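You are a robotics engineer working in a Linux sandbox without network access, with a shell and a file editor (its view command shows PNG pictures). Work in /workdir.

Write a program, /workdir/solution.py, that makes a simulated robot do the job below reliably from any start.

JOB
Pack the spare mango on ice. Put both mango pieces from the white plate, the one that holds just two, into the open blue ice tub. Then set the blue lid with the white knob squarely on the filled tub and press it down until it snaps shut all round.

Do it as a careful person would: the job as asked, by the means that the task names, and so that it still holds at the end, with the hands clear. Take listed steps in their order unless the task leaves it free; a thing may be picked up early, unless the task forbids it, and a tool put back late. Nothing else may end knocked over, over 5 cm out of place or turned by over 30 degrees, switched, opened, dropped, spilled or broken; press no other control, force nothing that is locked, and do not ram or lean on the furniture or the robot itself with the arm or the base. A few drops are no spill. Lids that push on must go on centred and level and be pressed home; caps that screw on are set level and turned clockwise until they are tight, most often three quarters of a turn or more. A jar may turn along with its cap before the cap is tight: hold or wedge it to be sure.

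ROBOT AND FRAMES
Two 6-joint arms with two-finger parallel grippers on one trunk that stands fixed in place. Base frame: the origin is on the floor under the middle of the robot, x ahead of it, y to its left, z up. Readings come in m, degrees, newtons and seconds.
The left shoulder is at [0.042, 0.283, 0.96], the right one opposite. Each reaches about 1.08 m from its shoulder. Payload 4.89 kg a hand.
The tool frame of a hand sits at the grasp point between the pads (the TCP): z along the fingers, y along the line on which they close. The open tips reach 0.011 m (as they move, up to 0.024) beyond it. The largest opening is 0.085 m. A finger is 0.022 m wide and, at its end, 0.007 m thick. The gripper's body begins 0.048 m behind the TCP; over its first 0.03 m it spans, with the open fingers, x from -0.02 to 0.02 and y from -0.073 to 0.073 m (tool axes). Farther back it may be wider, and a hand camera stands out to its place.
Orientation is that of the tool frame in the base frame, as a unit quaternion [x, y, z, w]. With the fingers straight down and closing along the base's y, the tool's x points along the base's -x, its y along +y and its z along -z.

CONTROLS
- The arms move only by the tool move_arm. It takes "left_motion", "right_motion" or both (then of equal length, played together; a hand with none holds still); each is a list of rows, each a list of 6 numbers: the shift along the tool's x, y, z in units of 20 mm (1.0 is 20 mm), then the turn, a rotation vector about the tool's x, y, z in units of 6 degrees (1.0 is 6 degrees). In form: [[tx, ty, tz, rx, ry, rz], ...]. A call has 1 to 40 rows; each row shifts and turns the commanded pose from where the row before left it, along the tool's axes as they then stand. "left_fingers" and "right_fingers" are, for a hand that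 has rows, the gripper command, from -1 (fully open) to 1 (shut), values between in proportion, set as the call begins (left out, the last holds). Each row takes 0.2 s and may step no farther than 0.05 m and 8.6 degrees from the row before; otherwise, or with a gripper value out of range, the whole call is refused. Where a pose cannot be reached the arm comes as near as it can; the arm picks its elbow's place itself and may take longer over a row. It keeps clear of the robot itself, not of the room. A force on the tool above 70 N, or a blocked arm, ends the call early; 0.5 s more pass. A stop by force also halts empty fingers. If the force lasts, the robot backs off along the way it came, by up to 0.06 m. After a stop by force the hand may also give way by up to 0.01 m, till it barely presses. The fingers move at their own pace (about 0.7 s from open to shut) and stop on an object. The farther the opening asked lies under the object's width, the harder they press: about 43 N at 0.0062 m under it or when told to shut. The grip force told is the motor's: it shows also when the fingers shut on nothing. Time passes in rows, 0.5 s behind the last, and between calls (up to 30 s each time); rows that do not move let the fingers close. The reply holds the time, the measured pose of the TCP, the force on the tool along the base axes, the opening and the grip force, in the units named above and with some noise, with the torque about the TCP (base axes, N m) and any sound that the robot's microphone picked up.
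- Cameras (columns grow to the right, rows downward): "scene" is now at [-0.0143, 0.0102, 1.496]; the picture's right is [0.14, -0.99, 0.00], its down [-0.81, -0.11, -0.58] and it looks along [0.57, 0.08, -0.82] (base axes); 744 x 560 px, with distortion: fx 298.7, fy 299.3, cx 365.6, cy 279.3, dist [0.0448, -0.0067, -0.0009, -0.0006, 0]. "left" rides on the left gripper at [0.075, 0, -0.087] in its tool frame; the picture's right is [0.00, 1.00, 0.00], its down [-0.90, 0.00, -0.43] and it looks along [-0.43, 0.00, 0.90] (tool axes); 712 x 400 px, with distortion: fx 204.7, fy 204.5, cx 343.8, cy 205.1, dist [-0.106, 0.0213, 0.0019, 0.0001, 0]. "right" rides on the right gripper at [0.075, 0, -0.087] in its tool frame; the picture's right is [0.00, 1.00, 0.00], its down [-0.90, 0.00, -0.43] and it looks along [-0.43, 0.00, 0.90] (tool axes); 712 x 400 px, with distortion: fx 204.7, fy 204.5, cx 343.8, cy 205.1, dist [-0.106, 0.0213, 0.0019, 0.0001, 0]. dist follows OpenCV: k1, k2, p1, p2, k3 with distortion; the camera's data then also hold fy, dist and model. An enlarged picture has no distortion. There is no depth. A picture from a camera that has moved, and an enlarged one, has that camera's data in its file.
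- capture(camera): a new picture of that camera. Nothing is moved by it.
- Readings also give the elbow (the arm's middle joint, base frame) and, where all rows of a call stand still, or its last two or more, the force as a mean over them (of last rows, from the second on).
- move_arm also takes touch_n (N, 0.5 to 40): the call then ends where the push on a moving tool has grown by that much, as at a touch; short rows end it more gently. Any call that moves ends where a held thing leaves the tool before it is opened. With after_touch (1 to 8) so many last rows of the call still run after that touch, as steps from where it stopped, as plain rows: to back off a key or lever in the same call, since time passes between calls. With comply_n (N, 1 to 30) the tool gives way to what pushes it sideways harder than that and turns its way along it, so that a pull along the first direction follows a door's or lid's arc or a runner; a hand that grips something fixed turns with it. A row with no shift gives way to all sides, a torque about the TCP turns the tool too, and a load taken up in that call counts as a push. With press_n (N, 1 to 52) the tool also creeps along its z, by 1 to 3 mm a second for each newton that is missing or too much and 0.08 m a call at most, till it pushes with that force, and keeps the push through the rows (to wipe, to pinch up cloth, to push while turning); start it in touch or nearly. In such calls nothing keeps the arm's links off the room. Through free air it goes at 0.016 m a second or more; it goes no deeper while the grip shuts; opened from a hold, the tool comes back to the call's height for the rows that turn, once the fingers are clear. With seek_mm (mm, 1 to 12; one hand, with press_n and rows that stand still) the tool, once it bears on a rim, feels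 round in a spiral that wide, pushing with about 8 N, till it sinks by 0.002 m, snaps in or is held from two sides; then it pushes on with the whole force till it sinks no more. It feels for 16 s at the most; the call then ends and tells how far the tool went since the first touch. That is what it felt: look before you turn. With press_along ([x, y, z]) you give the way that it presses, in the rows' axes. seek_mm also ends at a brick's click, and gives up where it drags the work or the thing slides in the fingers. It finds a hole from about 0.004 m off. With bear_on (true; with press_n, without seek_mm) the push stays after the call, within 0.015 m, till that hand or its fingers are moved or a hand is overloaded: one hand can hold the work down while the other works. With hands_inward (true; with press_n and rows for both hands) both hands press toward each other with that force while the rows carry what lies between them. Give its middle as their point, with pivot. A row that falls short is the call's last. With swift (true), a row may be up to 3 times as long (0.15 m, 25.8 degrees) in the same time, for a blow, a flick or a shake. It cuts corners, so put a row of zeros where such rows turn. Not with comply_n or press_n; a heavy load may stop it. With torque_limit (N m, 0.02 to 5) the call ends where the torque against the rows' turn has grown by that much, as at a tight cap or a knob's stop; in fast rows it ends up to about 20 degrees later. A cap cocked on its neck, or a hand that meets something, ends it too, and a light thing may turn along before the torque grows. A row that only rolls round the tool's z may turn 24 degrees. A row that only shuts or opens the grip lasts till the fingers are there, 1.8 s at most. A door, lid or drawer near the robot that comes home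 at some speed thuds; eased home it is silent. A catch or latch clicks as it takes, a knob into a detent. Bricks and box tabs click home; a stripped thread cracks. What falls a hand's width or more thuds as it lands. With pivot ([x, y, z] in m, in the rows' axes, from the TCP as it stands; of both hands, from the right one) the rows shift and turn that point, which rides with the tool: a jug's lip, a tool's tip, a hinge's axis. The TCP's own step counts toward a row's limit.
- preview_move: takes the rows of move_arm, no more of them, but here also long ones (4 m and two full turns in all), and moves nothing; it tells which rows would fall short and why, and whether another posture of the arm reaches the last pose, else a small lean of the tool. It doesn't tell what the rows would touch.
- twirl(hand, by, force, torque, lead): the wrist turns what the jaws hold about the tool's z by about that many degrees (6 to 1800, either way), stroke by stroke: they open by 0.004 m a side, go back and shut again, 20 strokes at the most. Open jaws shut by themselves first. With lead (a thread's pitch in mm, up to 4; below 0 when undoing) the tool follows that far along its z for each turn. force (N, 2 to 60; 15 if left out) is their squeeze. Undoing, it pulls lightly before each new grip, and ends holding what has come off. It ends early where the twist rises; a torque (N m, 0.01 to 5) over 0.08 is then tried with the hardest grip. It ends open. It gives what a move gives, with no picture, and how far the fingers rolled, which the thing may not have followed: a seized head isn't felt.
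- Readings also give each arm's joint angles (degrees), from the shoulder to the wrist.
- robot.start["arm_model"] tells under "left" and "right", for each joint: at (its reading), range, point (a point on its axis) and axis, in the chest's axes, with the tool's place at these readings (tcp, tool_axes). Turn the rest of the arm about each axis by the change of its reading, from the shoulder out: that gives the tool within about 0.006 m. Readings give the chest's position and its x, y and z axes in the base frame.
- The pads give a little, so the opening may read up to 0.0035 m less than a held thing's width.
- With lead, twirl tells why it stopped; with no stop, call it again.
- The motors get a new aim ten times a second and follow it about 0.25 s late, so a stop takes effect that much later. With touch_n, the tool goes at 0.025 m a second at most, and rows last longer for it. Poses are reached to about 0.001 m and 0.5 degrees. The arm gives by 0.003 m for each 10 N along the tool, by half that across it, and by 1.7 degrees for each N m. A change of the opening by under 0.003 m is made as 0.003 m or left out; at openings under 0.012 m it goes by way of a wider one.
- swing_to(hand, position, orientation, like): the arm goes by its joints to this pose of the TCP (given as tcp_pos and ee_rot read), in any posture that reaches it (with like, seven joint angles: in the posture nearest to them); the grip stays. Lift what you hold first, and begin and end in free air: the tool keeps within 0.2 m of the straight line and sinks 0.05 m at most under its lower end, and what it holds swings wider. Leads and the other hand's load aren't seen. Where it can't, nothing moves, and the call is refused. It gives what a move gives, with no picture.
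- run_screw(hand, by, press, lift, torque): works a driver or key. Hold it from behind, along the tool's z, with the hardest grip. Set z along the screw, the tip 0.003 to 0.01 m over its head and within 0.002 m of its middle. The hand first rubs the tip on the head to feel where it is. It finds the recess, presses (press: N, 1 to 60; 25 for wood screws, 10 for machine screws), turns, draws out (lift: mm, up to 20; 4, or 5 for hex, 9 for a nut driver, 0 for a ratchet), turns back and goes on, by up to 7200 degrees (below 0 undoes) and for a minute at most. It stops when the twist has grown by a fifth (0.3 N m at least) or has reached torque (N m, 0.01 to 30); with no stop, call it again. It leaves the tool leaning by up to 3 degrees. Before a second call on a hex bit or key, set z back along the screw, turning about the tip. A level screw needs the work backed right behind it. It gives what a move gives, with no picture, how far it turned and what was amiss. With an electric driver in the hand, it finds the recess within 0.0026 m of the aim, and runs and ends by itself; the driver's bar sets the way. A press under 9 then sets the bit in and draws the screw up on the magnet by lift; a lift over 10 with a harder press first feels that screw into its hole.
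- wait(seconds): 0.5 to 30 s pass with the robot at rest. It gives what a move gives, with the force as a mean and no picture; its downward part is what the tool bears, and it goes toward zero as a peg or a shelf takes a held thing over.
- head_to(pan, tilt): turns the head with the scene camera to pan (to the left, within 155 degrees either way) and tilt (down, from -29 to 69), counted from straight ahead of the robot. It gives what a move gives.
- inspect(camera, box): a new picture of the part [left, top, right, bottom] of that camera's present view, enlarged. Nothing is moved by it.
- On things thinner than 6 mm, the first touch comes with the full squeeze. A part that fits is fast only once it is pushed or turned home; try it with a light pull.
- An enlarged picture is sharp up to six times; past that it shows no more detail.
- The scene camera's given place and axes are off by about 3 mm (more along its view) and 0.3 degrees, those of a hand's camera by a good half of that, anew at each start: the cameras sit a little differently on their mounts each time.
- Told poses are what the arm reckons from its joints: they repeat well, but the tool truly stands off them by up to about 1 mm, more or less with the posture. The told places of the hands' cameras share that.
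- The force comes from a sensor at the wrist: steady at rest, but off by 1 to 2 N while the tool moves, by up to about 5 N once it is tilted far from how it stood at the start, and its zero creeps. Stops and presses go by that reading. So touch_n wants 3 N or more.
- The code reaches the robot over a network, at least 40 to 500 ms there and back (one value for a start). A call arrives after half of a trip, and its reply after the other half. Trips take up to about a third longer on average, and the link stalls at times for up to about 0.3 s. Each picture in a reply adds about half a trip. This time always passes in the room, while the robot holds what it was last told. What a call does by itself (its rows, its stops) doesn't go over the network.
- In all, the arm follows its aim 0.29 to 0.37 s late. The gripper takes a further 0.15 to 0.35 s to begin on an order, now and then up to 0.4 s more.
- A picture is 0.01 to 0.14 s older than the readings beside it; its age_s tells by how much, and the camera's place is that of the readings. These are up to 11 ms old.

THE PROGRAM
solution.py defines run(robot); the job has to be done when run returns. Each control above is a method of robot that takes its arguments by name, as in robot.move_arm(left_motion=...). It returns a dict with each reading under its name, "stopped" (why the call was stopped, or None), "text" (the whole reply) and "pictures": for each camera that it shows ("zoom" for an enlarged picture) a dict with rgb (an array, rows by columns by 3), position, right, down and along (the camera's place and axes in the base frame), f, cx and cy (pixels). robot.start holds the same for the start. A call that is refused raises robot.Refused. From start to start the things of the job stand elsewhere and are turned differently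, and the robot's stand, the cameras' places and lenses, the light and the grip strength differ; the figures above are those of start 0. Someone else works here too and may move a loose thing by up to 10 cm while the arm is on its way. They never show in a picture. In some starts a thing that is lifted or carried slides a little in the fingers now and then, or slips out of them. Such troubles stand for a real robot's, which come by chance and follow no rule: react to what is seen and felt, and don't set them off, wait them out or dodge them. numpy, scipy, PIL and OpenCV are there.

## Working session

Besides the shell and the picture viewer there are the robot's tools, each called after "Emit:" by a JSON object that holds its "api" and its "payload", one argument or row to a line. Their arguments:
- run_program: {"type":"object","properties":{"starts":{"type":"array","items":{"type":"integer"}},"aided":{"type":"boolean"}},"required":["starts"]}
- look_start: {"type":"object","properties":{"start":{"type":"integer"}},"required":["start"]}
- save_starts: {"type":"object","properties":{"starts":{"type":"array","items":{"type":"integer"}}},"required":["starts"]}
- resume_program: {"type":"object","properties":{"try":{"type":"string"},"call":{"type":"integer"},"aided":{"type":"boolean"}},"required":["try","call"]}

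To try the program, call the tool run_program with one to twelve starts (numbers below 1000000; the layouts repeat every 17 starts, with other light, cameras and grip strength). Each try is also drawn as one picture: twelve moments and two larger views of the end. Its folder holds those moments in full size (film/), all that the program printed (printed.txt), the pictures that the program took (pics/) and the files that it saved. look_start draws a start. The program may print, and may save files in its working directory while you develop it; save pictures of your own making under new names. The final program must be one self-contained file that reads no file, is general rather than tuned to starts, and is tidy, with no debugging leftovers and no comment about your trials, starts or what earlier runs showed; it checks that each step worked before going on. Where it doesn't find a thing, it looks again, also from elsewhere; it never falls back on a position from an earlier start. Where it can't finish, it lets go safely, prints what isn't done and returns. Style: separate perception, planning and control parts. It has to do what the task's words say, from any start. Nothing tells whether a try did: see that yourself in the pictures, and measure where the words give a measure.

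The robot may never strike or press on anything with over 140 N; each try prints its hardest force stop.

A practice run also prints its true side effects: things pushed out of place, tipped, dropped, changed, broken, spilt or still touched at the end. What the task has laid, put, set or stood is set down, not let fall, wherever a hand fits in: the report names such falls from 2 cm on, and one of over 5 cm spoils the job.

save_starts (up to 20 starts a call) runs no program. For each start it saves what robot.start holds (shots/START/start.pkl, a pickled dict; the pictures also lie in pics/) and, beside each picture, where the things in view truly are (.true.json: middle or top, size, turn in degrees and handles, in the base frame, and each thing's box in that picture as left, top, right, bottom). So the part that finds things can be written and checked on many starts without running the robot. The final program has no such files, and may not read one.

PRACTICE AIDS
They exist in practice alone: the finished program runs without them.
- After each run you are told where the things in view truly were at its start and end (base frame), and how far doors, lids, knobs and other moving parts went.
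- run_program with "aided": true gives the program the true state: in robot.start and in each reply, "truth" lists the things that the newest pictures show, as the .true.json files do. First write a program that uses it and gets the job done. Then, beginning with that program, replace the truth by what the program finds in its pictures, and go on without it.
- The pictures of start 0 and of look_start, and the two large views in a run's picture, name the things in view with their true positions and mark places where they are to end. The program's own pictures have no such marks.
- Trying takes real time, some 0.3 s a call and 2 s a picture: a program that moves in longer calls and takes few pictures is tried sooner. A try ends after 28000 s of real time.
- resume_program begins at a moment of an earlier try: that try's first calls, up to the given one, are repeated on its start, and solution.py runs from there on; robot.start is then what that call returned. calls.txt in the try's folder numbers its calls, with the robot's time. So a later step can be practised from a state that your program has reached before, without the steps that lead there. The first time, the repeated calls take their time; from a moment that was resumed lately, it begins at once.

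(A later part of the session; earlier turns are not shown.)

```bash
cd /workdir && ls && ls dev && cat dev/build.sh && wc -l dev/p*.py && cat dev/p1_perception.py
```

```text
dev
pics
runs
shots
solution.py
start0
summ.py
aided1.py
base.py
build.sh
cam.py
dbg1.py
dbg10.py
dbg2.py
dbg3.py
dbg4.py
dbg5.py
dbg6.py
dbg7.py
dbg8.py
dbg9.py
ev1.py
ev2.py
final.py
final_v1.py
lib.py
mont.py
p1_perception.py
p2_planning.py
p3_control.py
proxy.py
rep.py
#!/bin/bash
cd /workdir
cat dev/p1_perception.py dev/p2_planning.py dev/p3_control.py > dev/final.py
if [ "$1" = final ]; then cp dev/final.py solution.py; else cat dev/final.py dev/proxy.py > solution.py; fi
python3 -c "import solution" && rm -rf __pycache__ && wc -l solution.py
  425 dev/p1_perception.py
  117 dev/p2_planning.py
  445 dev/p3_control.py
   47 dev/proxy.py
 1034 total
"""Pack two mango pieces in the ice tub, then put its lid on and press it till it snaps.

Perception turns pictures into places, planning turns places into hand poses, and control
moves the arms and checks every step. Metres, degrees and newtons; base frame throughout.
"""
from dataclasses import dataclass, field

import cv2
import numpy as np
from scipy import ndimage
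from scipy.spatial.transform import Rotation

UP = np.array([0.0, 0.0, 1.0])

# The things' own measures. A profile lists (radius, height above the thing's foot).
TUB_WALL = [(0.0630, 0.000), (0.0650, 0.003), (0.0720, 0.0735), (0.0690, 0.076)]
TUB_RADIUS, TUB_INSIDE, TUB_HEIGHT = 0.072, 0.058, 0.076
ICE_HEIGHT = 0.031
LID_DISC = [(0.0730, 0.0045), (0.0735, 0.0060), (0.0730, 0.0090), (0.045, 0.0150)]
LID_KNOB = [(0.0080, 0.019), (0.0148, 0.0345), (0.0143, 0.0395), (0.0120, 0.042)]
LID_RADIUS, LID_HEIGHT, LID_PLUG = 0.073, 0.042, 0.004
PLATE_RADIUS, PLATE_HEIGHT, PLATE_FLOOR = 0.100, 0.020, 0.006
PIECE_AREA, PIECE_HEIGHT = 0.00088, 0.022
STRAY = 0.30    # how far a piece may turn up from where it last lay

# Where a worktop within the arms' reach can be.
REACH_X, REACH_Y, WORKTOP_RANGE = (0.25, 1.00), (-0.75, 0.75), (0.66, 1.04)


# ======================================================================================
# Perception
# ======================================================================================

class View:
    """One picture with its camera model and white-balanced colour maps."""

    def __init__(self, picture, camera):
        self.camera = camera
        self.position = np.asarray(picture["position"], float)
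        self.axes = np.array([picture["right"], picture["down"], picture["along"]], float)
        self.focal = np.array([picture["f"], picture.get("fy", picture["f"])], float)
        self.centre = np.array([picture["cx"], picture["cy"]], float)
        self.dist = np.asarray(picture.get("dist", np.zeros(5)), float)
        rgb = np.asarray(picture["rgb"], np.float32)
        self.size = np.array(rgb.shape[1::-1])
        red, green, blue = cv2.split(cv2.GaussianBlur(rgb / self._white(rgb), (0, 0), 0.7))
        self.light = (red + green + blue) / 3
        self.tint = (blue - red) / (blue + red + 0.1)
        green_share = (green - np.minimum(red, blue)) / (np.abs(blue - red) + 0.02)
        self.blue = np.clip((self.tint - 0.06) / 0.16, 0, 1) * (green_share > 0.3)
        self.yellow = (self.tint < -0.24) & (green_share > 0.5) & (green < 1.05 * red) & (red > 0.25)

    @staticmethod
    def _white(rgb):
        """The colour of the picture's bright, nearly grey parts."""
        pixels = rgb[::4, ::4].reshape(-1, 3)
        high, low = pixels.max(1), pixels.min(1)
        grey = pixels[(high - low < 0.25 * high) & (high > 40) & (high < 252)]
        if len(grey) < 50:
            return np.full(3, max(float(high.mean()), 1.0), np.float32)
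        return np.median(grey[grey.sum(1) >= np.median(grey.sum(1))], axis=0)

    def pinhole(self, points):
        """Undistorted picture coordinates of points, and their depths."""
        local = (np.asarray(points, float) - self.position) @ self.axes.T
        return local[..., :2] / np.maximum(local[..., 2:], 1e-3), local[..., 2]

    def _distort(self, flat):
        k1, k2, p1, p2, k3 = self.dist
        x, y = flat[..., 0], flat[..., 1]
        r2 = np.minimum(x * x + y * y, 5.0)
        gain = 1 + r2 * (k1 + r2 * (k2 + r2 * k3))
        return np.stack([x * gain + 2 * p1 * x * y + p2 * (r2 + 2 * x * x),
                         y * gain + 2 * p2 * x * y + p1 * (r2 + 2 * y * y)], -1)

    def project(self, points):
        flat, depth = self.pinhole(points)
        pixels = self._distort(np.clip(flat, -4, 4)) * self.focal + self.centre
        return np.where(depth[..., None] > 0.01, pixels, -1e4)

    def rays(self, pixels):
        seen = (np.asarray(pixels, float) - self.centre) / self.focal
        flat = seen.copy()
        for _ in range(12):
            flat += seen - self._distort(flat)
        return flat @ self.axes[:2] + self.axes[2]

    def on_plane(self, pixels, z):
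        """Where the pixels' rays meet the level plane at height z."""
        rays = self.rays(pixels)
        return self.position + rays * (z - self.position[2]) / np.minimum(rays[..., 2:], -1e-3)

    def shows(self, points, margin=0):
        pixels = self.project(points)
        return np.all((pixels >= margin) & (pixels <= self.size - 1 - margin), axis=-1)

    def read(self, channel, pixels):
        pixels = np.asarray(pixels, np.float32)
        rows = pixels.reshape(-1, pixels.shape[-2], 2)
        values = cv2.remap(channel.astype(np.float32), rows[..., 0], rows[..., 1], cv2.INTER_LINEAR)
        return values.reshape(pixels.shape[:-1])

    def box_round(self, points):
        """A box of the picture's own shape that holds the points with some room to spare."""
        pixels = self.project(points)
        low, high = pixels.min(0), pixels.max(0)
        half = np.clip(0.62 * np.max((high - low) / self.size), 1 / 12, 0.49) * self.size
        middle = np.clip((low + high) / 2, half, self.size - half)
        return [int(v) for v in (*np.ceil(middle - half), *np.floor(middle + half))]


def circle(radius, count=72):
    angles = np.linspace(0, 2 * np.pi, count, endpoint=False)
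    return radius * np.stack([np.cos(angles), np.sin(angles), np.zeros(count)], -1)


def level_distance(a, b):
    return float(np.hypot(a[0] - b[0], a[1] - b[1]))


def lean_to(axis):
    """The least rotation that takes the vertical to this axis."""
    hinge = np.cross(UP, axis)
    sine = np.linalg.norm(hinge)
    return Rotation.from_rotvec(hinge * np.arctan2(sine, axis[2]) / max(sine, 1e-9))


@dataclass
class Round:
    """The tub or the lid: the middle of its foot, and its axis."""
    foot: np.ndarray
    axis: np.ndarray = field(default_factory=UP.copy)

    @property
    def tilt(self):
        return float(np.degrees(np.arccos(np.clip(self.axis[2], -1, 1))))

    def at(self, height):
        return self.foot + height * self.axis

    def points(self, profile):
        return self.foot + lean_to(self.axis).apply(np.vstack([circle(r) + z * UP for r, z in profile]))


def silhouette(view, points, count):
    """Evenly spaced points of a convex solid's outline, and their outward normals in the picture."""
    flat = view.pinhole(points)[0]
    hull = cv2.convexHull((flat * 1000).astype(np.float32), returnPoints=False)[:, 0]
    hull = np.append(hull, hull[0])
    length = np.append(0, np.cumsum(np.linalg.norm(np.diff(flat[hull], axis=0), axis=1)))
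    marks = np.linspace(0, length[-1], count, endpoint=False)
    outline = np.stack([np.interp(marks, length, points[hull, k]) for k in range(3)], -1)
    pixels = view.project(outline)
    along = np.roll(pixels, -1, 0) - np.roll(pixels, 1, 0)
    normals = along[:, ::-1] * [1, -1] / (np.linalg.norm(along, axis=1, keepdims=True) + 1e-9)
    return outline, normals * np.sign(np.sum(normals * (pixels - pixels.mean(0))))


def blue_edges(view, pixels, normals, reach, blue_inside):
    """How far along each normal blue meets something bright that is not blue, and if it does."""
    steps = np.arange(-reach - 8, reach + 3.01, 0.5)
    way = normals if blue_inside else -normals
    line = pixels[:, None] + steps[:, None] * way[:, None]
    tint, light = view.read(view.tint, line), view.read(view.light, line)
    inner, outer = np.roll(tint, 5, 1), np.roll(tint, -5, 1)
    deep = np.roll(ndimage.maximum_filter1d(tint, 12, axis=1), 10, 1)    # the blue fades near an outline
    edge = (deep > 0.13) & (inner - outer > 0.05) & (outer < 0.6 * inner) & (np.roll(light, -5, 1) > 0.2)
    edge &= np.all((line > 3) & (line < view.size - 4), -1) & (np.abs(steps) <= reach)
    fall = (np.roll(tint, 2, 1) - np.roll(tint, -2, 1)) * edge
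    best = np.argmax(fall * (1 - 0.3 * np.abs(steps) / reach), 1)
    near = np.abs(steps - steps[best, None]) <= 2
    weight = np.maximum(np.roll(tint, 1, 1) - np.roll(tint, -1, 1), 0) ** 2 * near
    offset = (weight * steps).sum(1) / (weight.sum(1) + 1e-12)
    return offset * (1 if blue_inside else -1), fall.max(1) > 0


def fit_round(view, parts, guess, free_height=True, free_tilt=False):
    """Shift (and tilt) a solid of revolution till its outline lies on the picture's edges.

    parts: (profile, blue inside, number of outline points). Returns the fitted Round and the
    share of each part's outline that lies on an edge.
    """
    thing = Round(guess.foot.copy(), guess.axis.copy())
    stiffness = np.diag([1e-3, 1e-3, 1e-3 if free_height else 1e7] + [2e-3 if free_tilt else 1e7] * 2)
    shares = [0.0] * len(parts)
    for reach in (0.012, 0.008, 0.005, 0.003, 0.002, 0.002):
        depth = float(view.pinhole(thing.at(0.03))[1])
        if depth < 0.05 or not view.shows(thing.at(0.03), margin=-100):
            return thing, [0.0] * len(parts)
        pixel = depth / view.focal[0]
        span = max(reach / pixel, 2.5)
        slopes, gaps, shares = [], [], []
        for profile, blue_inside, count in parts:
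            outline, normals = silhouette(view, thing.points(profile), count)
            pixels = view.project(outline)
            offset, found = blue_edges(view, pixels, normals, span, blue_inside)
            moves = [*np.eye(3), *(np.cross(a, outline - thing.foot) for a in np.eye(3)[:2])]
            slope = [np.sum((view.project(outline + 1e-4 * m) - pixels) * normals, 1) / 1e-4 for m in moves]
            slopes.append(np.array(slope).T[found] * pixel)
            gaps.append(offset[found] * pixel)
            shares.append(float(np.mean(found & (np.abs(offset) * pixel < max(0.0012, 0.8 * pixel)))))
        slopes, gaps = np.vstack(slopes), np.concatenate(gaps)
        if len(gaps) < 12:
            return thing, [0.0] * len(parts)
        step, scale = np.zeros(5), max(span * pixel / 6, 0.4 * pixel)
        for _ in range(6):
            weighted = slopes.T / (1 + ((gaps - slopes @ step) / scale) ** 2)
            step = np.linalg.solve(weighted @ slopes + stiffness, weighted @ gaps)
        thing = Round(thing.foot + step[:3], Rotation.from_rotvec([*step[3:], 0]).apply(thing.axis))
    return thing, shares


def share_of(view, channel, points):
    """The mean of a colour map over those of the points that are in the picture."""
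    points = points[view.shows(points)]
    return float(view.read(channel, view.project(points)).mean()) if len(points) else 0.0


def fit_tub(view, guess, covered=False):
    """The tub near the guess, or None. Under the lid only its sides and foot show."""
    tub, (share,) = fit_round(view, [(TUB_WALL, True, 140)], Round(guess.foot), free_height=not covered)
    if covered:
        return tub if share >= 0.25 else None
    hollow = share_of(view, view.blue, circle(0.045) + tub.at(TUB_HEIGHT)) < 0.3
    return tub if share >= 0.5 and hollow else None


def fit_lid(view, guess):
    """The lid near the guess, knob up, or None."""
    parts = [(LID_DISC, True, 120), (LID_KNOB, False, 40)]
    for _ in range(2):
        guess, (disc, knob) = fit_round(view, parts, guess, free_tilt=True)
    return guess if disc >= 0.45 and knob >= 0.3 else None


def scan(view, kind, foot_z):
    """Candidates (score, Round) for the "tub" or the "lid" standing at that height, best first."""
    cell = 0.004
    xs, ys = np.arange(*REACH_X, cell), np.arange(*REACH_Y, cell)
    top_z = foot_z + (TUB_HEIGHT - 0.002 if kind == "tub" else 0.009)
    grid = np.stack([*np.meshgrid(xs, ys, indexing="ij"), np.full((len(xs), len(ys)), top_z)], -1)
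    blue = view.read(view.blue, view.project(grid))
    a, b = np.mgrid[-24:25, -24:25] * cell
    radius = np.hypot(a, b)

    def mean(low, high, where=True):
        kernel = ((radius >= low) & (radius <= high) & where).astype(np.float32)
        return cv2.filter2D(blue, -1, kernel / kernel.sum(), borderType=cv2.BORDER_CONSTANT)

    halves = (a > 0, a < 0, b > 0, b < 0)
    if kind == "tub":
        score = np.min([mean(0.063, 0.071, h) for h in halves], 0) - 1.5 * mean(0, 0.054)
    else:
        score = np.min([mean(0.03, 0.069, h) for h in halves], 0) - mean(0.077, 0.09)
    peaks = np.argwhere((score == ndimage.maximum_filter(score, 15)) & (score > 0.1))
    found = [(float(score[i, j]), Round(np.array([xs[i], ys[j], foot_z]))) for i, j in peaks]
    return sorted(found, key=lambda item: -item[0])[:3]


def find_tub(view, worktop, last=None):
    """The open tub, where it last was or anywhere else on the worktop, or None."""
    for guess in ([last] if last else []) + [guess for _, guess in scan(view, "tub", worktop)]:
        tub = fit_tub(view, guess)
        if tub is not None and abs(tub.foot[2] - worktop) < 0.04:
            return tub
    return None


def find_lid(view, worktop):
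    """The lid, on the worktop, on the tub or in between, or None."""
    candidates = [c for z in np.linspace(0, TUB_HEIGHT, 4) for c in scan(view, "lid", worktop + z)]
    for _, guess in sorted(candidates, key=lambda item: -item[0])[:5]:
        lid = fit_lid(view, guess)
        if lid is not None and -0.03 < lid.foot[2] - worktop < TUB_HEIGHT + 0.04:
            return lid
    return None


def find_worktop(view):
    """The height at which the open tub and the lid best show their known sizes, or None."""
    heights = np.arange(*WORKTOP_RANGE, 0.025)
    scores = [sum(max([s for s, _ in scan(view, kind, z)], default=0) for kind in ("tub", "lid"))
              for z in heights]
    for k in np.argsort(scores)[::-1][:3]:
        tub = find_tub(view, heights[k])
        if tub is not None:
            return float(tub.foot[2])
    return None


@dataclass
class Piece:
    """A mango piece: its middle, its outline on the level plane through it, and its area."""
    centre: np.ndarray
    outline: np.ndarray
    area: float


def yellow_blobs(view):
    """Pixel outlines of the mango-coloured patches."""
    mask = cv2.morphologyEx(view.yellow.astype(np.uint8), cv2.MORPH_CLOSE, np.ones((3, 3), np.uint8))
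    contours = cv2.findContours(mask, cv2.RETR_EXTERNAL, cv2.CHAIN_APPROX_NONE)[0]
    return [c[:, 0].astype(float) for c in contours if cv2.contourArea(c) >= 12]


def as_piece(view, outline):
    """A Piece from an outline on a level plane; its area is as if seen from straight above."""
    moments = cv2.moments((outline[:, :2] * 1000).astype(np.float32))
    if moments["m00"] < 1:
        return Piece(outline.mean(0), outline, 0.0)
    centre = np.array([moments["m10"] / moments["m00"] / 1000, moments["m01"] / moments["m00"] / 1000,
                       outline[0, 2]])
    slant = level_distance(centre, view.position) / abs(view.position[2] - centre[2])
    return Piece(centre, outline, moments["m00"] * 1e-6 / np.hypot(1, 0.7 * slant))


def split_pair(outline):
    """Cut the outline of two touching pieces at its waist."""
    count = len(outline)
    marks = np.arange(0, count, max(count // 60, 1))
    cuts = [(i, j) for i in marks for j in marks if 0.38 * count < j - i < 0.62 * count]
    i, j = min(cuts, key=lambda cut: np.linalg.norm(outline[cut[0]] - outline[cut[1]]))
    return outline[i:j + 1], np.vstack([outline[j:], outline[:i + 1]])


def find_pieces(view, support_z):
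    """All patches of a mango piece's colour and size that lie on a support at that height."""
    pieces = []
    for blob in yellow_blobs(view):
        if np.any(blob < 1) or np.any(blob > view.size - 2):
            continue
        piece = as_piece(view, view.on_plane(blob, support_z + PIECE_HEIGHT / 2))
        if 1.5 * PIECE_AREA < piece.area < 2.5 * PIECE_AREA:
            pieces += [as_piece(view, half) for half in split_pair(piece.outline)]
        elif 0.35 * PIECE_AREA < piece.area <= 1.5 * PIECE_AREA:
            pieces.append(piece)
    return [p for p in pieces if REACH_X[0] < p.centre[0] < REACH_X[1] and abs(p.centre[1]) < REACH_Y[1]]


def find_plate(view, near, worktop):
    """The best place for a plate's rim round a point: (middle, contrast along most of the rim)."""
    shifts = np.mgrid[-0.06:0.0601:0.003, -0.06:0.0601:0.003].reshape(2, -1).T
    middles = np.column_stack([near[:2] + shifts, np.full(len(shifts), worktop + PLATE_HEIGHT)])
    rings = [view.read(view.light, view.project(middles[:, None] + circle(PLATE_RADIUS + d, 48)))
             for d in (-0.005, -0.001, 0.003)]
    contrast = np.percentile(np.ptp(rings, axis=0), 35, axis=1)
    return middles[np.argmax(contrast)], float(contrast.max())


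def find_plated_pair(view, worktop):
    """The pieces on the white plate that holds just two, or None."""
    pieces = find_pieces(view, worktop + PLATE_FLOOR)
    choices = []
    for k, first in enumerate(pieces):
        for second in pieces[k + 1:]:
            if level_distance(first.centre, second.centre) > 1.6 * PLATE_RADIUS:
                continue
            plate, contrast = find_plate(view, (first.centre + second.centre) / 2, worktop)
            held = [p for p in pieces if level_distance(p.centre, plate) < PLATE_RADIUS]
            face = view.project(np.vstack([plate + circle(r) for r in (0.03, 0.05, 0.07, 0.09)]))
            white = np.mean((np.abs(view.read(view.tint, face)) < 0.15) & (view.read(view.light, face) > 0.55))
            if len(held) == 2 and white > 0.75 and contrast > 0.02:
                choices.append((white + contrast, held))
    return max(choices, key=lambda choice: choice[0])[1] if choices else None


@dataclass
class Layout:
    """Where the job's things were last seen."""
    worktop: float
    tub: Round
    lid: Round
    loose: list      # the plate's pieces that are not in the tub yet
    foreign: list    # other mango pieces, which are to be left alone


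def read_layout(view):
    """All the job's things from one picture, or None."""
    worktop = find_worktop(view)
    if worktop is None:
        return None
    tub, lid, pair = find_tub(view, worktop), find_lid(view, worktop), find_plated_pair(view, worktop)
    if tub is None or lid is None or pair is None:
        return None
    foreign = [piece for piece in find_pieces(view, worktop + PLATE_FLOOR)
               if all(level_distance(piece.centre, ours.centre) > 0.01 for ours in pair)]
    return Layout(worktop, tub, lid, pair, foreign)


def find_loose_pieces(view, layout):
    """The plate's pieces outside the tub, wherever they have been moved or dropped."""
    def apart(piece, others):
        return min((level_distance(piece.centre, other.centre) for other in others), default=np.inf)

    return [piece for piece in find_pieces(view, layout.worktop + PLATE_FLOOR)
            if level_distance(piece.centre, layout.tub.foot) > TUB_RADIUS
            and apart(piece, layout.loose) < min(apart(piece, layout.foreign), STRAY)]


def find_packed_pieces(view, tub):
    """The pieces that lie in the tub."""
    return [piece for piece in find_pieces(view, tub.foot[2] + ICE_HEIGHT)
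            if level_distance(piece.centre, tub.foot) < TUB_INSIDE]


def find_ice(view, tub):
    """The middles of the ice cubes, which look bluer than the tub's floor round them."""
    offsets = np.stack([*np.mgrid[-60:61, -60:61], np.zeros((121, 121))], -1) * 0.001
    grid = tub.at(ICE_HEIGHT - 0.004) + offsets
    pixels = view.project(grid)
    bare = (np.linalg.norm(offsets, axis=-1) < TUB_INSIDE - 0.01) \
        & ~ndimage.binary_dilation(view.read(view.yellow, pixels) > 0.1, iterations=5)
    tint = view.read(view.tint, pixels) * bare
    near, wide = (ndimage.gaussian_filter(tint, mm) / (ndimage.gaussian_filter(1.0 * bare, mm) + 1e-3)
                  for mm in (3, 12))
    contrast = ndimage.gaussian_filter((near - wide) * bare, 5)
    return grid[(contrast == ndimage.maximum_filter(contrast, 21)) & (contrast > 0.2 * contrast.max())]


def yellow_across_jaws(view, position, turn, width):
    """How much of the best line from pad to pad is mango-coloured, from 0 to 1."""
    across = np.linspace(-0.4, 0.4, 15) * width
    lines = [np.array([[x, y, z] for y in across])
             for x in (-0.008, 0, 0.008) for z in (-0.005, 0.005, 0.015, 0.025)]
    return max(share_of(view, view.yellow, position + turn.apply(line)) for line in lines)
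```

```bash
cd /workdir && cat dev/p2_planning.py
```

```text
# ======================================================================================
# Planning
# ======================================================================================

PAD_HALF, FINGER_THICK, FULL_OPENING = 0.011, 0.012, 0.085
TIP_LEAD = 0.021                  # how far the fingertips reach beyond the TCP
ROW_TURN, MAX_ROWS = 7.0, 40

# Heights of the TCP above the worktop.
PARK_HEIGHT, LOOK_HEIGHT = 0.33, 0.19
PIECE_HANG = TIP_LEAD + 0.006     # from the TCP down to a held piece's underside
KNOB_GRIP = 0.045                 # from the TCP down to the held lid's foot
CARRY_GAP = 0.018                 # room between a carried thing and the tub's rim


def above(point, z):
    return np.array([point[0], point[1], z])


def hand_turn(yaw=0.0, axis=UP):
    """Fingers pointing down the axis. At yaw 0 they close along y, the camera toward the robot."""
    return lean_to(axis) * Rotation.from_euler("z", yaw, degrees=True) * Rotation.from_quat([0, 1, 0, 0])


def plan_rows(start, start_turn, goal, goal_turn, step):
    """Rows of move_arm for a straight line with an even turn."""
    swing = (start_turn.inv() * goal_turn).as_rotvec(degrees=True)
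    count = int(np.ceil(max(np.linalg.norm(goal - start) / step, np.linalg.norm(swing) / ROW_TURN, 1)))
    rows = []
    for k in range(min(count, MAX_ROWS)):
        turn = start_turn * Rotation.from_rotvec(swing * k / count, degrees=True)
        rows.append([*(turn.inv().apply(goal - start) / count / 0.02).tolist(), *(swing / count / 6).tolist()])
    return rows


def side_for(point, tub):
    """The arm that serves a point: the one on its side of the tub."""
    return "left" if point[1] > tub.foot[1] else "right"


def park_place(side, z):
    return np.array([0.40, 0.45 if side == "left" else -0.45, z])


def jaw_frame(points, middle, yaw):
    """Level coordinates of points about a hand: along its pads, and across its jaws."""
    return (np.asarray(points)[:, :2] - middle[:2]) @ Rotation.from_euler("z", yaw, degrees=True).as_matrix()[:2, :2]


def room_round(points, half_sizes):
    """The least distance of jaw-frame points from a centred box; below zero if one is inside."""
    beyond = np.abs(points) - half_sizes
    return float(np.min(np.linalg.norm(np.maximum(beyond, 0), axis=1) + np.minimum(beyond.max(1), 0)))


@dataclass
class Grasp:
    point: np.ndarray
    yaw: float
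    width: float
    opening: float


def plan_grasp(piece, neighbours, tub, yaw_now):
    """Jaws across the piece where it is narrowest, with the fingers clear of what is near."""
    choices = []
    for yaw in range(-110, 111, 2):
        local = jaw_frame(piece.outline, piece.centre, yaw)
        under_pads = local[np.abs(local[:, 0]) <= PAD_HALF, 1]
        width = float(np.ptp(under_pads))
        along, across = hand_turn(yaw).apply([[-1, 0, 0], [0, 1, 0]])
        point = piece.centre + across * (under_pads.min() + under_pads.max()) / 2
        for play, bother in ((0.020, 0.0), (0.012, 0.002)):
            half = (width + play) / 2
            rooms = [room_round(jaw_frame([tub.foot], point, yaw), [0.02, half + 0.04]) - TUB_RADIUS]
            rooms += [room_round(jaw_frame(other.outline, point, yaw), [PAD_HALF, half + FINGER_THICK])
                      for other in neighbours]
            faces_away = along[:2] @ (tub.foot - point)[:2] < 0
            cost = width + bother + 0.0006 * faces_away + 2e-6 * abs(yaw - yaw_now)
            if min(rooms) > 0.003 and width + play < FULL_OPENING:
                choices.append((cost, Grasp(point, yaw, width, width + play)))
    return min(choices, key=lambda choice: choice[0])[1] if choices else None


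def plan_spot(tub, packed, ice):
    """Where to lay a piece, as an offset from the tub's middle, and the hand's yaw there.

    The piece points at the middle, with its outer half on a cube and clear of the other piece.
    """
    choices = []
    for radius in (0.026, 0.031):
        for angle in range(0, 360, 4):
            outward = np.array([np.cos(np.radians(angle)), np.sin(np.radians(angle)), 0])
            spot, yaw = tub.foot + radius * outward, (angle + 90) % 180 - 90
            room = 0.002
            for piece in packed:
                local = jaw_frame(piece.outline, spot, yaw)
                room = min(room, room_round(local, [0.018, 0.012]),
                           room_round(local, [PAD_HALF, 0.02 + FINGER_THICK]))
            off_ice = min((level_distance(cube, spot + 0.01 * outward) for cube in ice), default=0)
            cost = radius - 3 * room + 0.5 * off_ice + 4e-5 * abs(yaw) + 0.002 * outward[0]
            choices.append((cost, radius * outward, yaw))
    return min(choices, key=lambda choice: choice[0])[1:]


def plan_lid_pose(position, turn, lid, foot):
    """The hand's pose that brings the lid it holds, level, to that place."""
    levelling = lean_to(lid.axis if lid.tilt > 1.0 else UP).inv()
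    return foot + levelling.apply(position - lid.foot), levelling * turn


def is_seated(lid, tub):
    """Whether the lid lies on the tub centred and level, its plug inside the rim."""
    sits = abs(lid.foot[2] - tub.foot[2] - (TUB_HEIGHT - LID_PLUG)) < 0.008
    return sits and lid.tilt < 1.8 and level_distance(lid.foot, tub.foot) < 0.005
```

```bash
cd /workdir && cat dev/p3_control.py
```

```text
# ======================================================================================
# Control
# ======================================================================================

TRIES = 6
FAST, GENTLE, CREEP = 0.035, 0.015, 0.002     # m a row
TOUCH = 4.0                                   # N
STILL = [[0.0] * 6]
HEAD_POSES = [(0, 50), (25, 50), (-25, 50), (0, 35), (0, 66)]


class Unfinished(Exception):
    """The job cannot go on; the message says why."""


class Arm:
    """One arm with its gripper, and its latest readings."""

    def __init__(self, robot, side):
        self.robot, self.side = robot, side
        self.sounds = []
        self.taken_from = None    # the hand's pose where it picked up what it may still hold
        self._note(robot.start)

    def _note(self, reply):
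        self.position = np.array(reply[f"{self.side}_tcp_pos"], float)
        self.turn = Rotation.from_quat(reply[f"{self.side}_ee_rot"])
        self.opening = reply[f"{self.side}_grip_width"]
        self.grip = reply[f"{self.side}_grip_force"]
        self.stopped = reply.get("stopped")
        if reply.get("heard"):
            self.sounds.append(str(reply["heard"]))

    def _play(self, rows, opening=None, **options):
        options[f"{self.side}_motion"] = rows
        if opening is not None:
            options[f"{self.side}_fingers"] = float(np.clip(1 - 2 * opening / FULL_OPENING, -1, 1))
        self._note(self.robot.move_arm(**options))

    @property
    def yaw(self):
        back = self.turn.apply([-1, 0, 0])
        return float(np.degrees(np.arctan2(back[1], back[0])))

    def move(self, position, turn=None, step=FAST, opening=None, within=0.0015, **options):
        """Go straight to a pose. Returns False if a touch or a slip ended the move early."""
        turn = self.turn if turn is None else turn
        for _ in range(5):
            self._play(plan_rows(self.position, self.turn, position, turn, step), opening, **options)
            if self.stopped:
                return False
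            off = np.linalg.norm(position - self.position)
            if off < within and (self.turn.inv() * turn).magnitude() < np.radians(1.5):
                return True
            opening = None
        if off > 0.005:
            raise Unfinished(f"the {self.side} arm does not reach {np.round(position, 2)}")
        return True

    def rise(self, z, step=FAST):
        return self.position[2] > z - 0.01 or self.move(above(self.position, z), step=step, within=0.01)

    def travel(self, position, turn, opening=None):
        """Go up first, then across to a pose in free air."""
        for _ in range(2):
            if self.rise(position[2]) and self.move(position, turn, opening=opening, within=0.005):
                return
        raise Unfinished(f"the {self.side} arm was stopped: {self.stopped}")

    def feel_down(self, z):
        """Creep straight down, to z at most. Returns whether something was touched."""
        return not self.move(above(self.position, z), step=CREEP, touch_n=TOUCH)

    def set_opening(self, opening):
        self._play(STILL, opening)

    def pinch(self, width):
        """Close on a soft thing by small steps till the pads just bear on it, also when it hangs.

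        The jaws make no change under 3 mm, so each step starts from a wider opening.
        """
        rest, asked = self.position, width + 0.003
        for _ in range(30):
            self.set_opening(asked)
            if self.grip > 2.2 or self.opening - asked > 0.0011:
                asked += 0.0004
            elif self.grip >= 0.8:
                self.move(rest + 0.008 * UP, step=0.004)
                if self.grip >= 0.6:
                    return True
                self.move(rest, step=0.004)
                asked -= 0.00025
            elif asked > width - 0.006:
                asked -= 0.00025 if self.grip > 0.3 else 0.0005
            else:
                break
            self.set_opening(asked + 0.004)
        return False

    def press(self, force):
        """Press along the fingers with that force; returns the TCP's height under it."""
        self._play(STILL * 3, press_n=force)
        return self.position[2]

    def let_go(self):
        self.set_opening(self.opening + 0.008)
        self.taken_from = None


class Job:
    """The steps of the job, each checked before the next begins."""

    def __init__(self, robot):
        self.robot = robot
        self.arms = {side: Arm(robot, side) for side in ("left", "right")}
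        self.layout = None

    # ---- Looking

    def look(self, camera):
        return View(self.robot.capture(camera=camera)["pictures"][camera], camera)

    def zoom(self, view, points):
        reply = self.robot.inspect(camera=view.camera, box=view.box_round(points))
        return View(reply["pictures"]["zoom"], view.camera)

    def other_views(self):
        """The scene as it is, then with the hands aside and the head turned, then from the hands."""
        yield self.look("scene")
        free = [arm for arm in self.arms.values() if arm.taken_from is None]
        for arm in free:
            self.park(arm)
        for pan, tilt in HEAD_POSES:
            self.robot.head_to(pan=pan, tilt=tilt)
            yield self.look("scene")
        self.robot.head_to(pan=HEAD_POSES[0][0], tilt=HEAD_POSES[0][1])
        for arm in free:
            home = arm.position
            for share in (0.7, 0.2):
                arm.travel(home * [1.25, share, 1], hand_turn())
                yield self.look(arm.side)
            self.park(arm)

    def search(self, name, find):
        """Look from one place after another till find(view) gives something."""
        for view in self.other_views():
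            found = find(view)
            if found:
                return found
        raise Unfinished(f"{name} could not be found")

    def survey(self):
        first = View(self.robot.start["pictures"]["scene"], "scene")
        self.layout = read_layout(first) or self.search("the plate, the tub or the lid", read_layout)

    def look_down_on(self, arm, name, thing, find):
        """Bring the hand over the tub or the lid, following it if it has moved. Returns it and the view."""
        for _ in range(TRIES):
            arm.travel(above(thing.foot, self.layout.worktop + LOOK_HEIGHT), hand_turn(), FULL_OPENING)
            view = self.look(arm.side)
            thing = find(view) or self.search(name, find)
            if level_distance(thing.foot, arm.position) < 0.02:
                return thing, view
        raise Unfinished(f"{name} does not stay in view")

    def measure_tub(self, view, tub):
        """The tub from an enlarged picture, and that picture."""
        close = self.zoom(view, tub.points(TUB_WALL))
        return fit_tub(close, tub), close

    def measure_lid(self, view, lid):
        return fit_lid(self.zoom(view, lid.points(LID_DISC + LID_KNOB)), lid)

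    def find_tub(self, view):
        return find_tub(view, self.layout.worktop, self.layout.tub)

    def find_lid(self, view):
        return find_lid(view, self.layout.worktop)

    def find_loose(self, view):
        return find_loose_pieces(view, self.layout)

    # ---- Arms

    def park(self, arm):
        z = self.layout.worktop + PARK_HEIGHT if self.layout else arm.position[2]
        arm.travel(park_place(arm.side, z), hand_turn(), FULL_OPENING)

    def take_arm(self, point):
        """The arm for a thing at that point, with the other one out of its way."""
        side = side_for(point, self.layout.tub)
        self.park(self.arms["right" if side == "left" else "left"])
        return self.arms[side]

    def withdraw(self):
        """Set down whatever is still held where it was taken, and take both hands away."""
        for arm in self.arms.values():
            if arm.taken_from is not None:
                position, turn = arm.taken_from
                carry_z = max(position[2], self.layout.worktop + TUB_HEIGHT + CARRY_GAP + KNOB_GRIP)
                arm.travel(above(position, carry_z), turn)
                arm.feel_down(position[2] - 0.005)
                arm.let_go()
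        if self.layout:
            for arm in sorted(self.arms.values(), key=lambda arm: arm.position[2]):
                self.park(arm)

    # ---- The mango pieces

    def pack_pieces(self):
        arm = self.take_arm(self.layout.loose[0].centre)
        for _ in range(2 * TRIES):
            packed, ice = self.look_into_tub(arm)
            if len(packed) >= 2:
                return
            if self.pick_piece(arm):
                self.place_piece(arm, *plan_spot(self.layout.tub, packed, ice))
        raise Unfinished("the pieces would not stay in the fingers")

    def look_into_tub(self, arm):
        """Measure the tub, and with it the worktop's height; returns the pieces and the ice in it."""
        for _ in range(TRIES):
            self.layout.tub, view = self.look_down_on(arm, "the open tub", self.layout.tub, self.find_tub)
            tub, close = self.measure_tub(view, self.layout.tub)
            if tub is not None:
                self.layout.tub, self.layout.worktop = tub, tub.foot[2]
                self.layout.loose = self.find_loose(view) or self.layout.loose
                return find_packed_pieces(close, tub), find_ice(close, tub)
        raise Unfinished("the inside of the tub could not be seen")

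    def aim_at_piece(self, arm):
        """Bring the hand over the loose piece nearest to the tub; returns the grasp for it."""
        layout = self.layout

        def nearest(pieces, point):
            return min(pieces, key=lambda piece: level_distance(piece.centre, point))

        point, yaw = nearest(layout.loose, layout.tub.foot).centre, 0.0
        for _ in range(TRIES):
            arm.travel(above(point, layout.worktop + LOOK_HEIGHT), hand_turn(yaw))
            view = self.look(arm.side)
            layout.loose = self.find_loose(view) or self.search("a mango piece", self.find_loose)
            piece = nearest(layout.loose, point)
            neighbours = [other for other in layout.loose if other is not piece]
            aimed = level_distance(piece.centre, arm.position) < 0.015
            if aimed:
                close = self.find_loose(self.zoom(view, piece.centre + circle(0.035)))
                piece = nearest(close or [piece], piece.centre)
            grasp = plan_grasp(piece, neighbours, layout.tub, arm.yaw)
            if grasp is None:
                raise Unfinished("a mango piece lies where the fingers do not fit")
            if aimed and abs(grasp.yaw - arm.yaw) < 12:
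                return grasp
            point, yaw = grasp.point, grasp.yaw
        raise Unfinished("the hand could not be aimed at a mango piece")

    def piece_in_jaws(self, arm, width):
        return yellow_across_jaws(self.look(arm.side), arm.position, arm.turn, width)

    def pick_piece(self, arm):
        """Take up one piece. Returns whether the hand holds it."""
        for _ in range(TRIES):
            grasp = self.aim_at_piece(arm)
            touch_z = self.layout.worktop + PLATE_FLOOR + TIP_LEAD
            arm.move(above(grasp.point, touch_z + PIECE_HEIGHT + 0.012), hand_turn(grasp.yaw),
                     opening=grasp.opening)
            seen = self.find_loose(self.look(arm.side))
            if not any(level_distance(piece.centre, grasp.point) < 0.008 for piece in seen):
                continue
            arm.feel_down(touch_z - PLATE_FLOOR - 0.008)
            if arm.position[2] > touch_z + 0.012:
                continue
            arm.move(arm.position + (PIECE_HANG - TIP_LEAD) * UP)
            pose = arm.position, arm.turn
            if self.piece_in_jaws(arm, grasp.width) > 0.5 and arm.pinch(grasp.width):
                arm.taken_from = pose
                return self.carry_piece(arm, *pose)
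            arm.set_opening(grasp.opening)
        return False

    def carry_piece(self, arm, point, turn):
        """Move the piece over a point, high enough for the rim. Returns whether it is still held."""
        z = self.layout.worktop + TUB_HEIGHT + CARRY_GAP + PIECE_HANG
        for _ in range(2):
            arrived = arm.move(above(point, z), turn, step=GENTLE)
            if self.piece_in_jaws(arm, arm.opening) < 0.6:
                arm.let_go()
                return False
            if arrived:
                return True
        raise Unfinished(f"the {arm.side} arm was stopped: {arm.stopped}")

    def place_piece(self, arm, offset, yaw):
        """Lay the held piece on the ice, at that offset from the tub's middle."""
        layout = self.layout
        for _ in range(TRIES):
            aim = layout.tub
            if not self.carry_piece(arm, aim.foot + offset, hand_turn(yaw)):
                return
            layout.tub = self.find_tub(self.look(arm.side)) or self.search("the open tub", self.find_tub)
            if level_distance(layout.tub.foot, aim.foot) > 0.004:
                continue
            ice_z = ICE_HEIGHT + min(layout.worktop + PIECE_HANG, arm.taken_from[0][2] - PLATE_FLOOR)
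            arm.feel_down(ice_z - 0.002)
            if arm.position[2] < ice_z + 0.025:
                arm.let_go()
                arm.rise(layout.worktop + LOOK_HEIGHT, GENTLE)
                return
        raise Unfinished("a mango piece could not be lowered into the tub")

    # ---- The lid

    def close_tub(self):
        layout = self.layout
        arm = self.take_arm(layout.lid.foot)
        for _ in range(TRIES):
            layout.lid, view = self.look_down_on(arm, "the lid", layout.lid, self.find_lid)
            layout.lid = self.measure_lid(view, layout.lid) or layout.lid
            if self.lid_is_on():
                if self.press_lid(arm):
                    return
            elif self.pick_lid(arm):
                self.place_lid(arm)
        raise Unfinished("the lid did not snap shut")

    def lid_is_on(self):
        """Whether the lid sits squarely on the tub, as seen from the side by the scene camera."""
        layout = self.layout
        expected = Round(above(layout.lid.foot, layout.worktop))
        if not is_seated(layout.lid, expected):
            return False
        close = self.zoom(self.look("scene"), np.vstack([expected.points(TUB_WALL), layout.lid.points(LID_KNOB)]))
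        lid = fit_lid(close, layout.lid)
        tub = lid and fit_tub(close, Round(lid.at(LID_PLUG - TUB_HEIGHT)), covered=True)
        if not tub:
            return level_distance(layout.lid.foot, layout.tub.foot) < 0.008
        return is_seated(lid, tub)

    def reach_knob(self, arm, opening):
        """Bring the fingertips just over the knob. Returns whether the lid is still there."""
        lid = self.layout.lid
        arm.move(lid.at(LID_HEIGHT + TIP_LEAD + 0.015), hand_turn(axis=lid.axis if lid.tilt > 3 else UP),
                 opening=opening)
        now = fit_lid(self.look(arm.side), lid)
        return now is not None and level_distance(now.foot, lid.foot) < 0.004

    def holds_knob(self, arm):
        return abs(arm.opening - 2 * LID_KNOB[1][0]) < 0.006

    def pick_lid(self, arm):
        """Take the lid by its knob. Returns whether the hand holds it."""
        if not self.reach_knob(arm, 0.06):
            return False
        if arm.move(self.layout.lid.at(KNOB_GRIP), step=0.004, touch_n=TOUCH):
            arm.set_opening(0.0)
            if self.holds_knob(arm):
                arm.taken_from = arm.position, arm.turn
                return True
            arm.set_opening(0.06)
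        return False

    def carry_lid(self, arm, position, turn):
        """Move the held lid to a pose. Returns whether it is still held."""
        arm.move(position, turn, step=GENTLE)
        if arm.stopped:
            arm.set_opening(0.0)
        if not self.holds_knob(arm):
            self.layout.lid = Round(above(arm.position, self.layout.worktop))
            arm.let_go()
        return arm.taken_from is not None

    def held_lid(self, arm, view):
        guess = Round(arm.position + arm.turn.apply([0, 0, KNOB_GRIP]), arm.turn.apply([0, 0, -1]))
        return self.measure_lid(view, guess)

    def tub_from_head(self):
        """The tub as the scene camera sees it, or None."""
        view = self.look("scene")
        return fit_tub(self.zoom(view, self.layout.tub.points(TUB_WALL)), self.layout.tub, covered=True)

    def place_lid(self, arm):
        """Set the held lid on the tub, both measured by the hand's own camera."""
        layout = self.layout
        carry_z = layout.worktop + TUB_HEIGHT + CARRY_GAP + KNOB_GRIP
        beside = np.array([0, 0.15 if arm.side == "left" else -0.15, 0])
        for _ in range(TRIES):
            if not (self.carry_lid(arm, above(arm.position, carry_z), arm.turn)
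                    and self.carry_lid(arm, above(layout.tub.foot + beside, carry_z), hand_turn())):
                return
            view = self.look(arm.side)
            layout.tub = self.find_tub(view) or self.search("the open tub", self.find_tub)
            if level_distance(layout.tub.foot + beside, arm.position) > 0.025:
                continue
            before = self.tub_from_head()
            tub, _ = self.measure_tub(view, layout.tub)
            if tub is None:
                continue
            layout.tub, seat = tub, tub.at(TUB_HEIGHT - LID_PLUG)
            if not self.carry_lid(arm, above(seat, carry_z), arm.turn):
                return
            lid = self.held_lid(arm, self.look(arm.side))
            after = self.tub_from_head()
            if lid is None or (before and not (after and level_distance(before.foot, after.foot) < 0.005)):
                continue
            position, turn = plan_lid_pose(arm.position, arm.turn, lid, seat)
            if not self.carry_lid(arm, position + 0.014 * UP, turn):
                return
            if arm.feel_down(position[2] - 0.005):
                layout.lid = Round(seat)
                arm.let_go()
                return
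        raise Unfinished("the lid could not be set on the tub")

    def press_lid(self, arm):
        """Press the knob with the shut fingertips, harder and harder till the lid snaps."""
        if not self.reach_knob(arm, 0.0):
            return False
        if not arm.feel_down(self.layout.lid.at(LID_HEIGHT)[2] + TIP_LEAD - 0.008):
            return False
        before = arm.press(8)
        for force in (20, 30, 40, 52):
            arm.press(force)
            if any("snap" in sound for sound in arm.sounds):
                return True
        return before - arm.press(8) > 0.0007


def run(robot):
    job = Job(robot)
    steps = [("finding the plate, the tub and the lid", job.survey),
             ("putting both mango pieces in the tub", job.pack_pieces),
             ("pressing the lid shut on the tub", job.close_tub)]
    try:
        while steps:
            steps[0][1]()
            steps.pop(0)
        print("Both mango pieces are in the tub and its lid is snapped shut.")
    except (Unfinished, robot.Refused) as trouble:
        print(f"Stopped: {trouble}. Not done: {'; '.join(name for name, _ in steps)}.")
    try:
        job.withdraw()
    except (Unfinished, robot.Refused) as trouble:
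        print(f"Not done: taking the hands away ({trouble}).")
```

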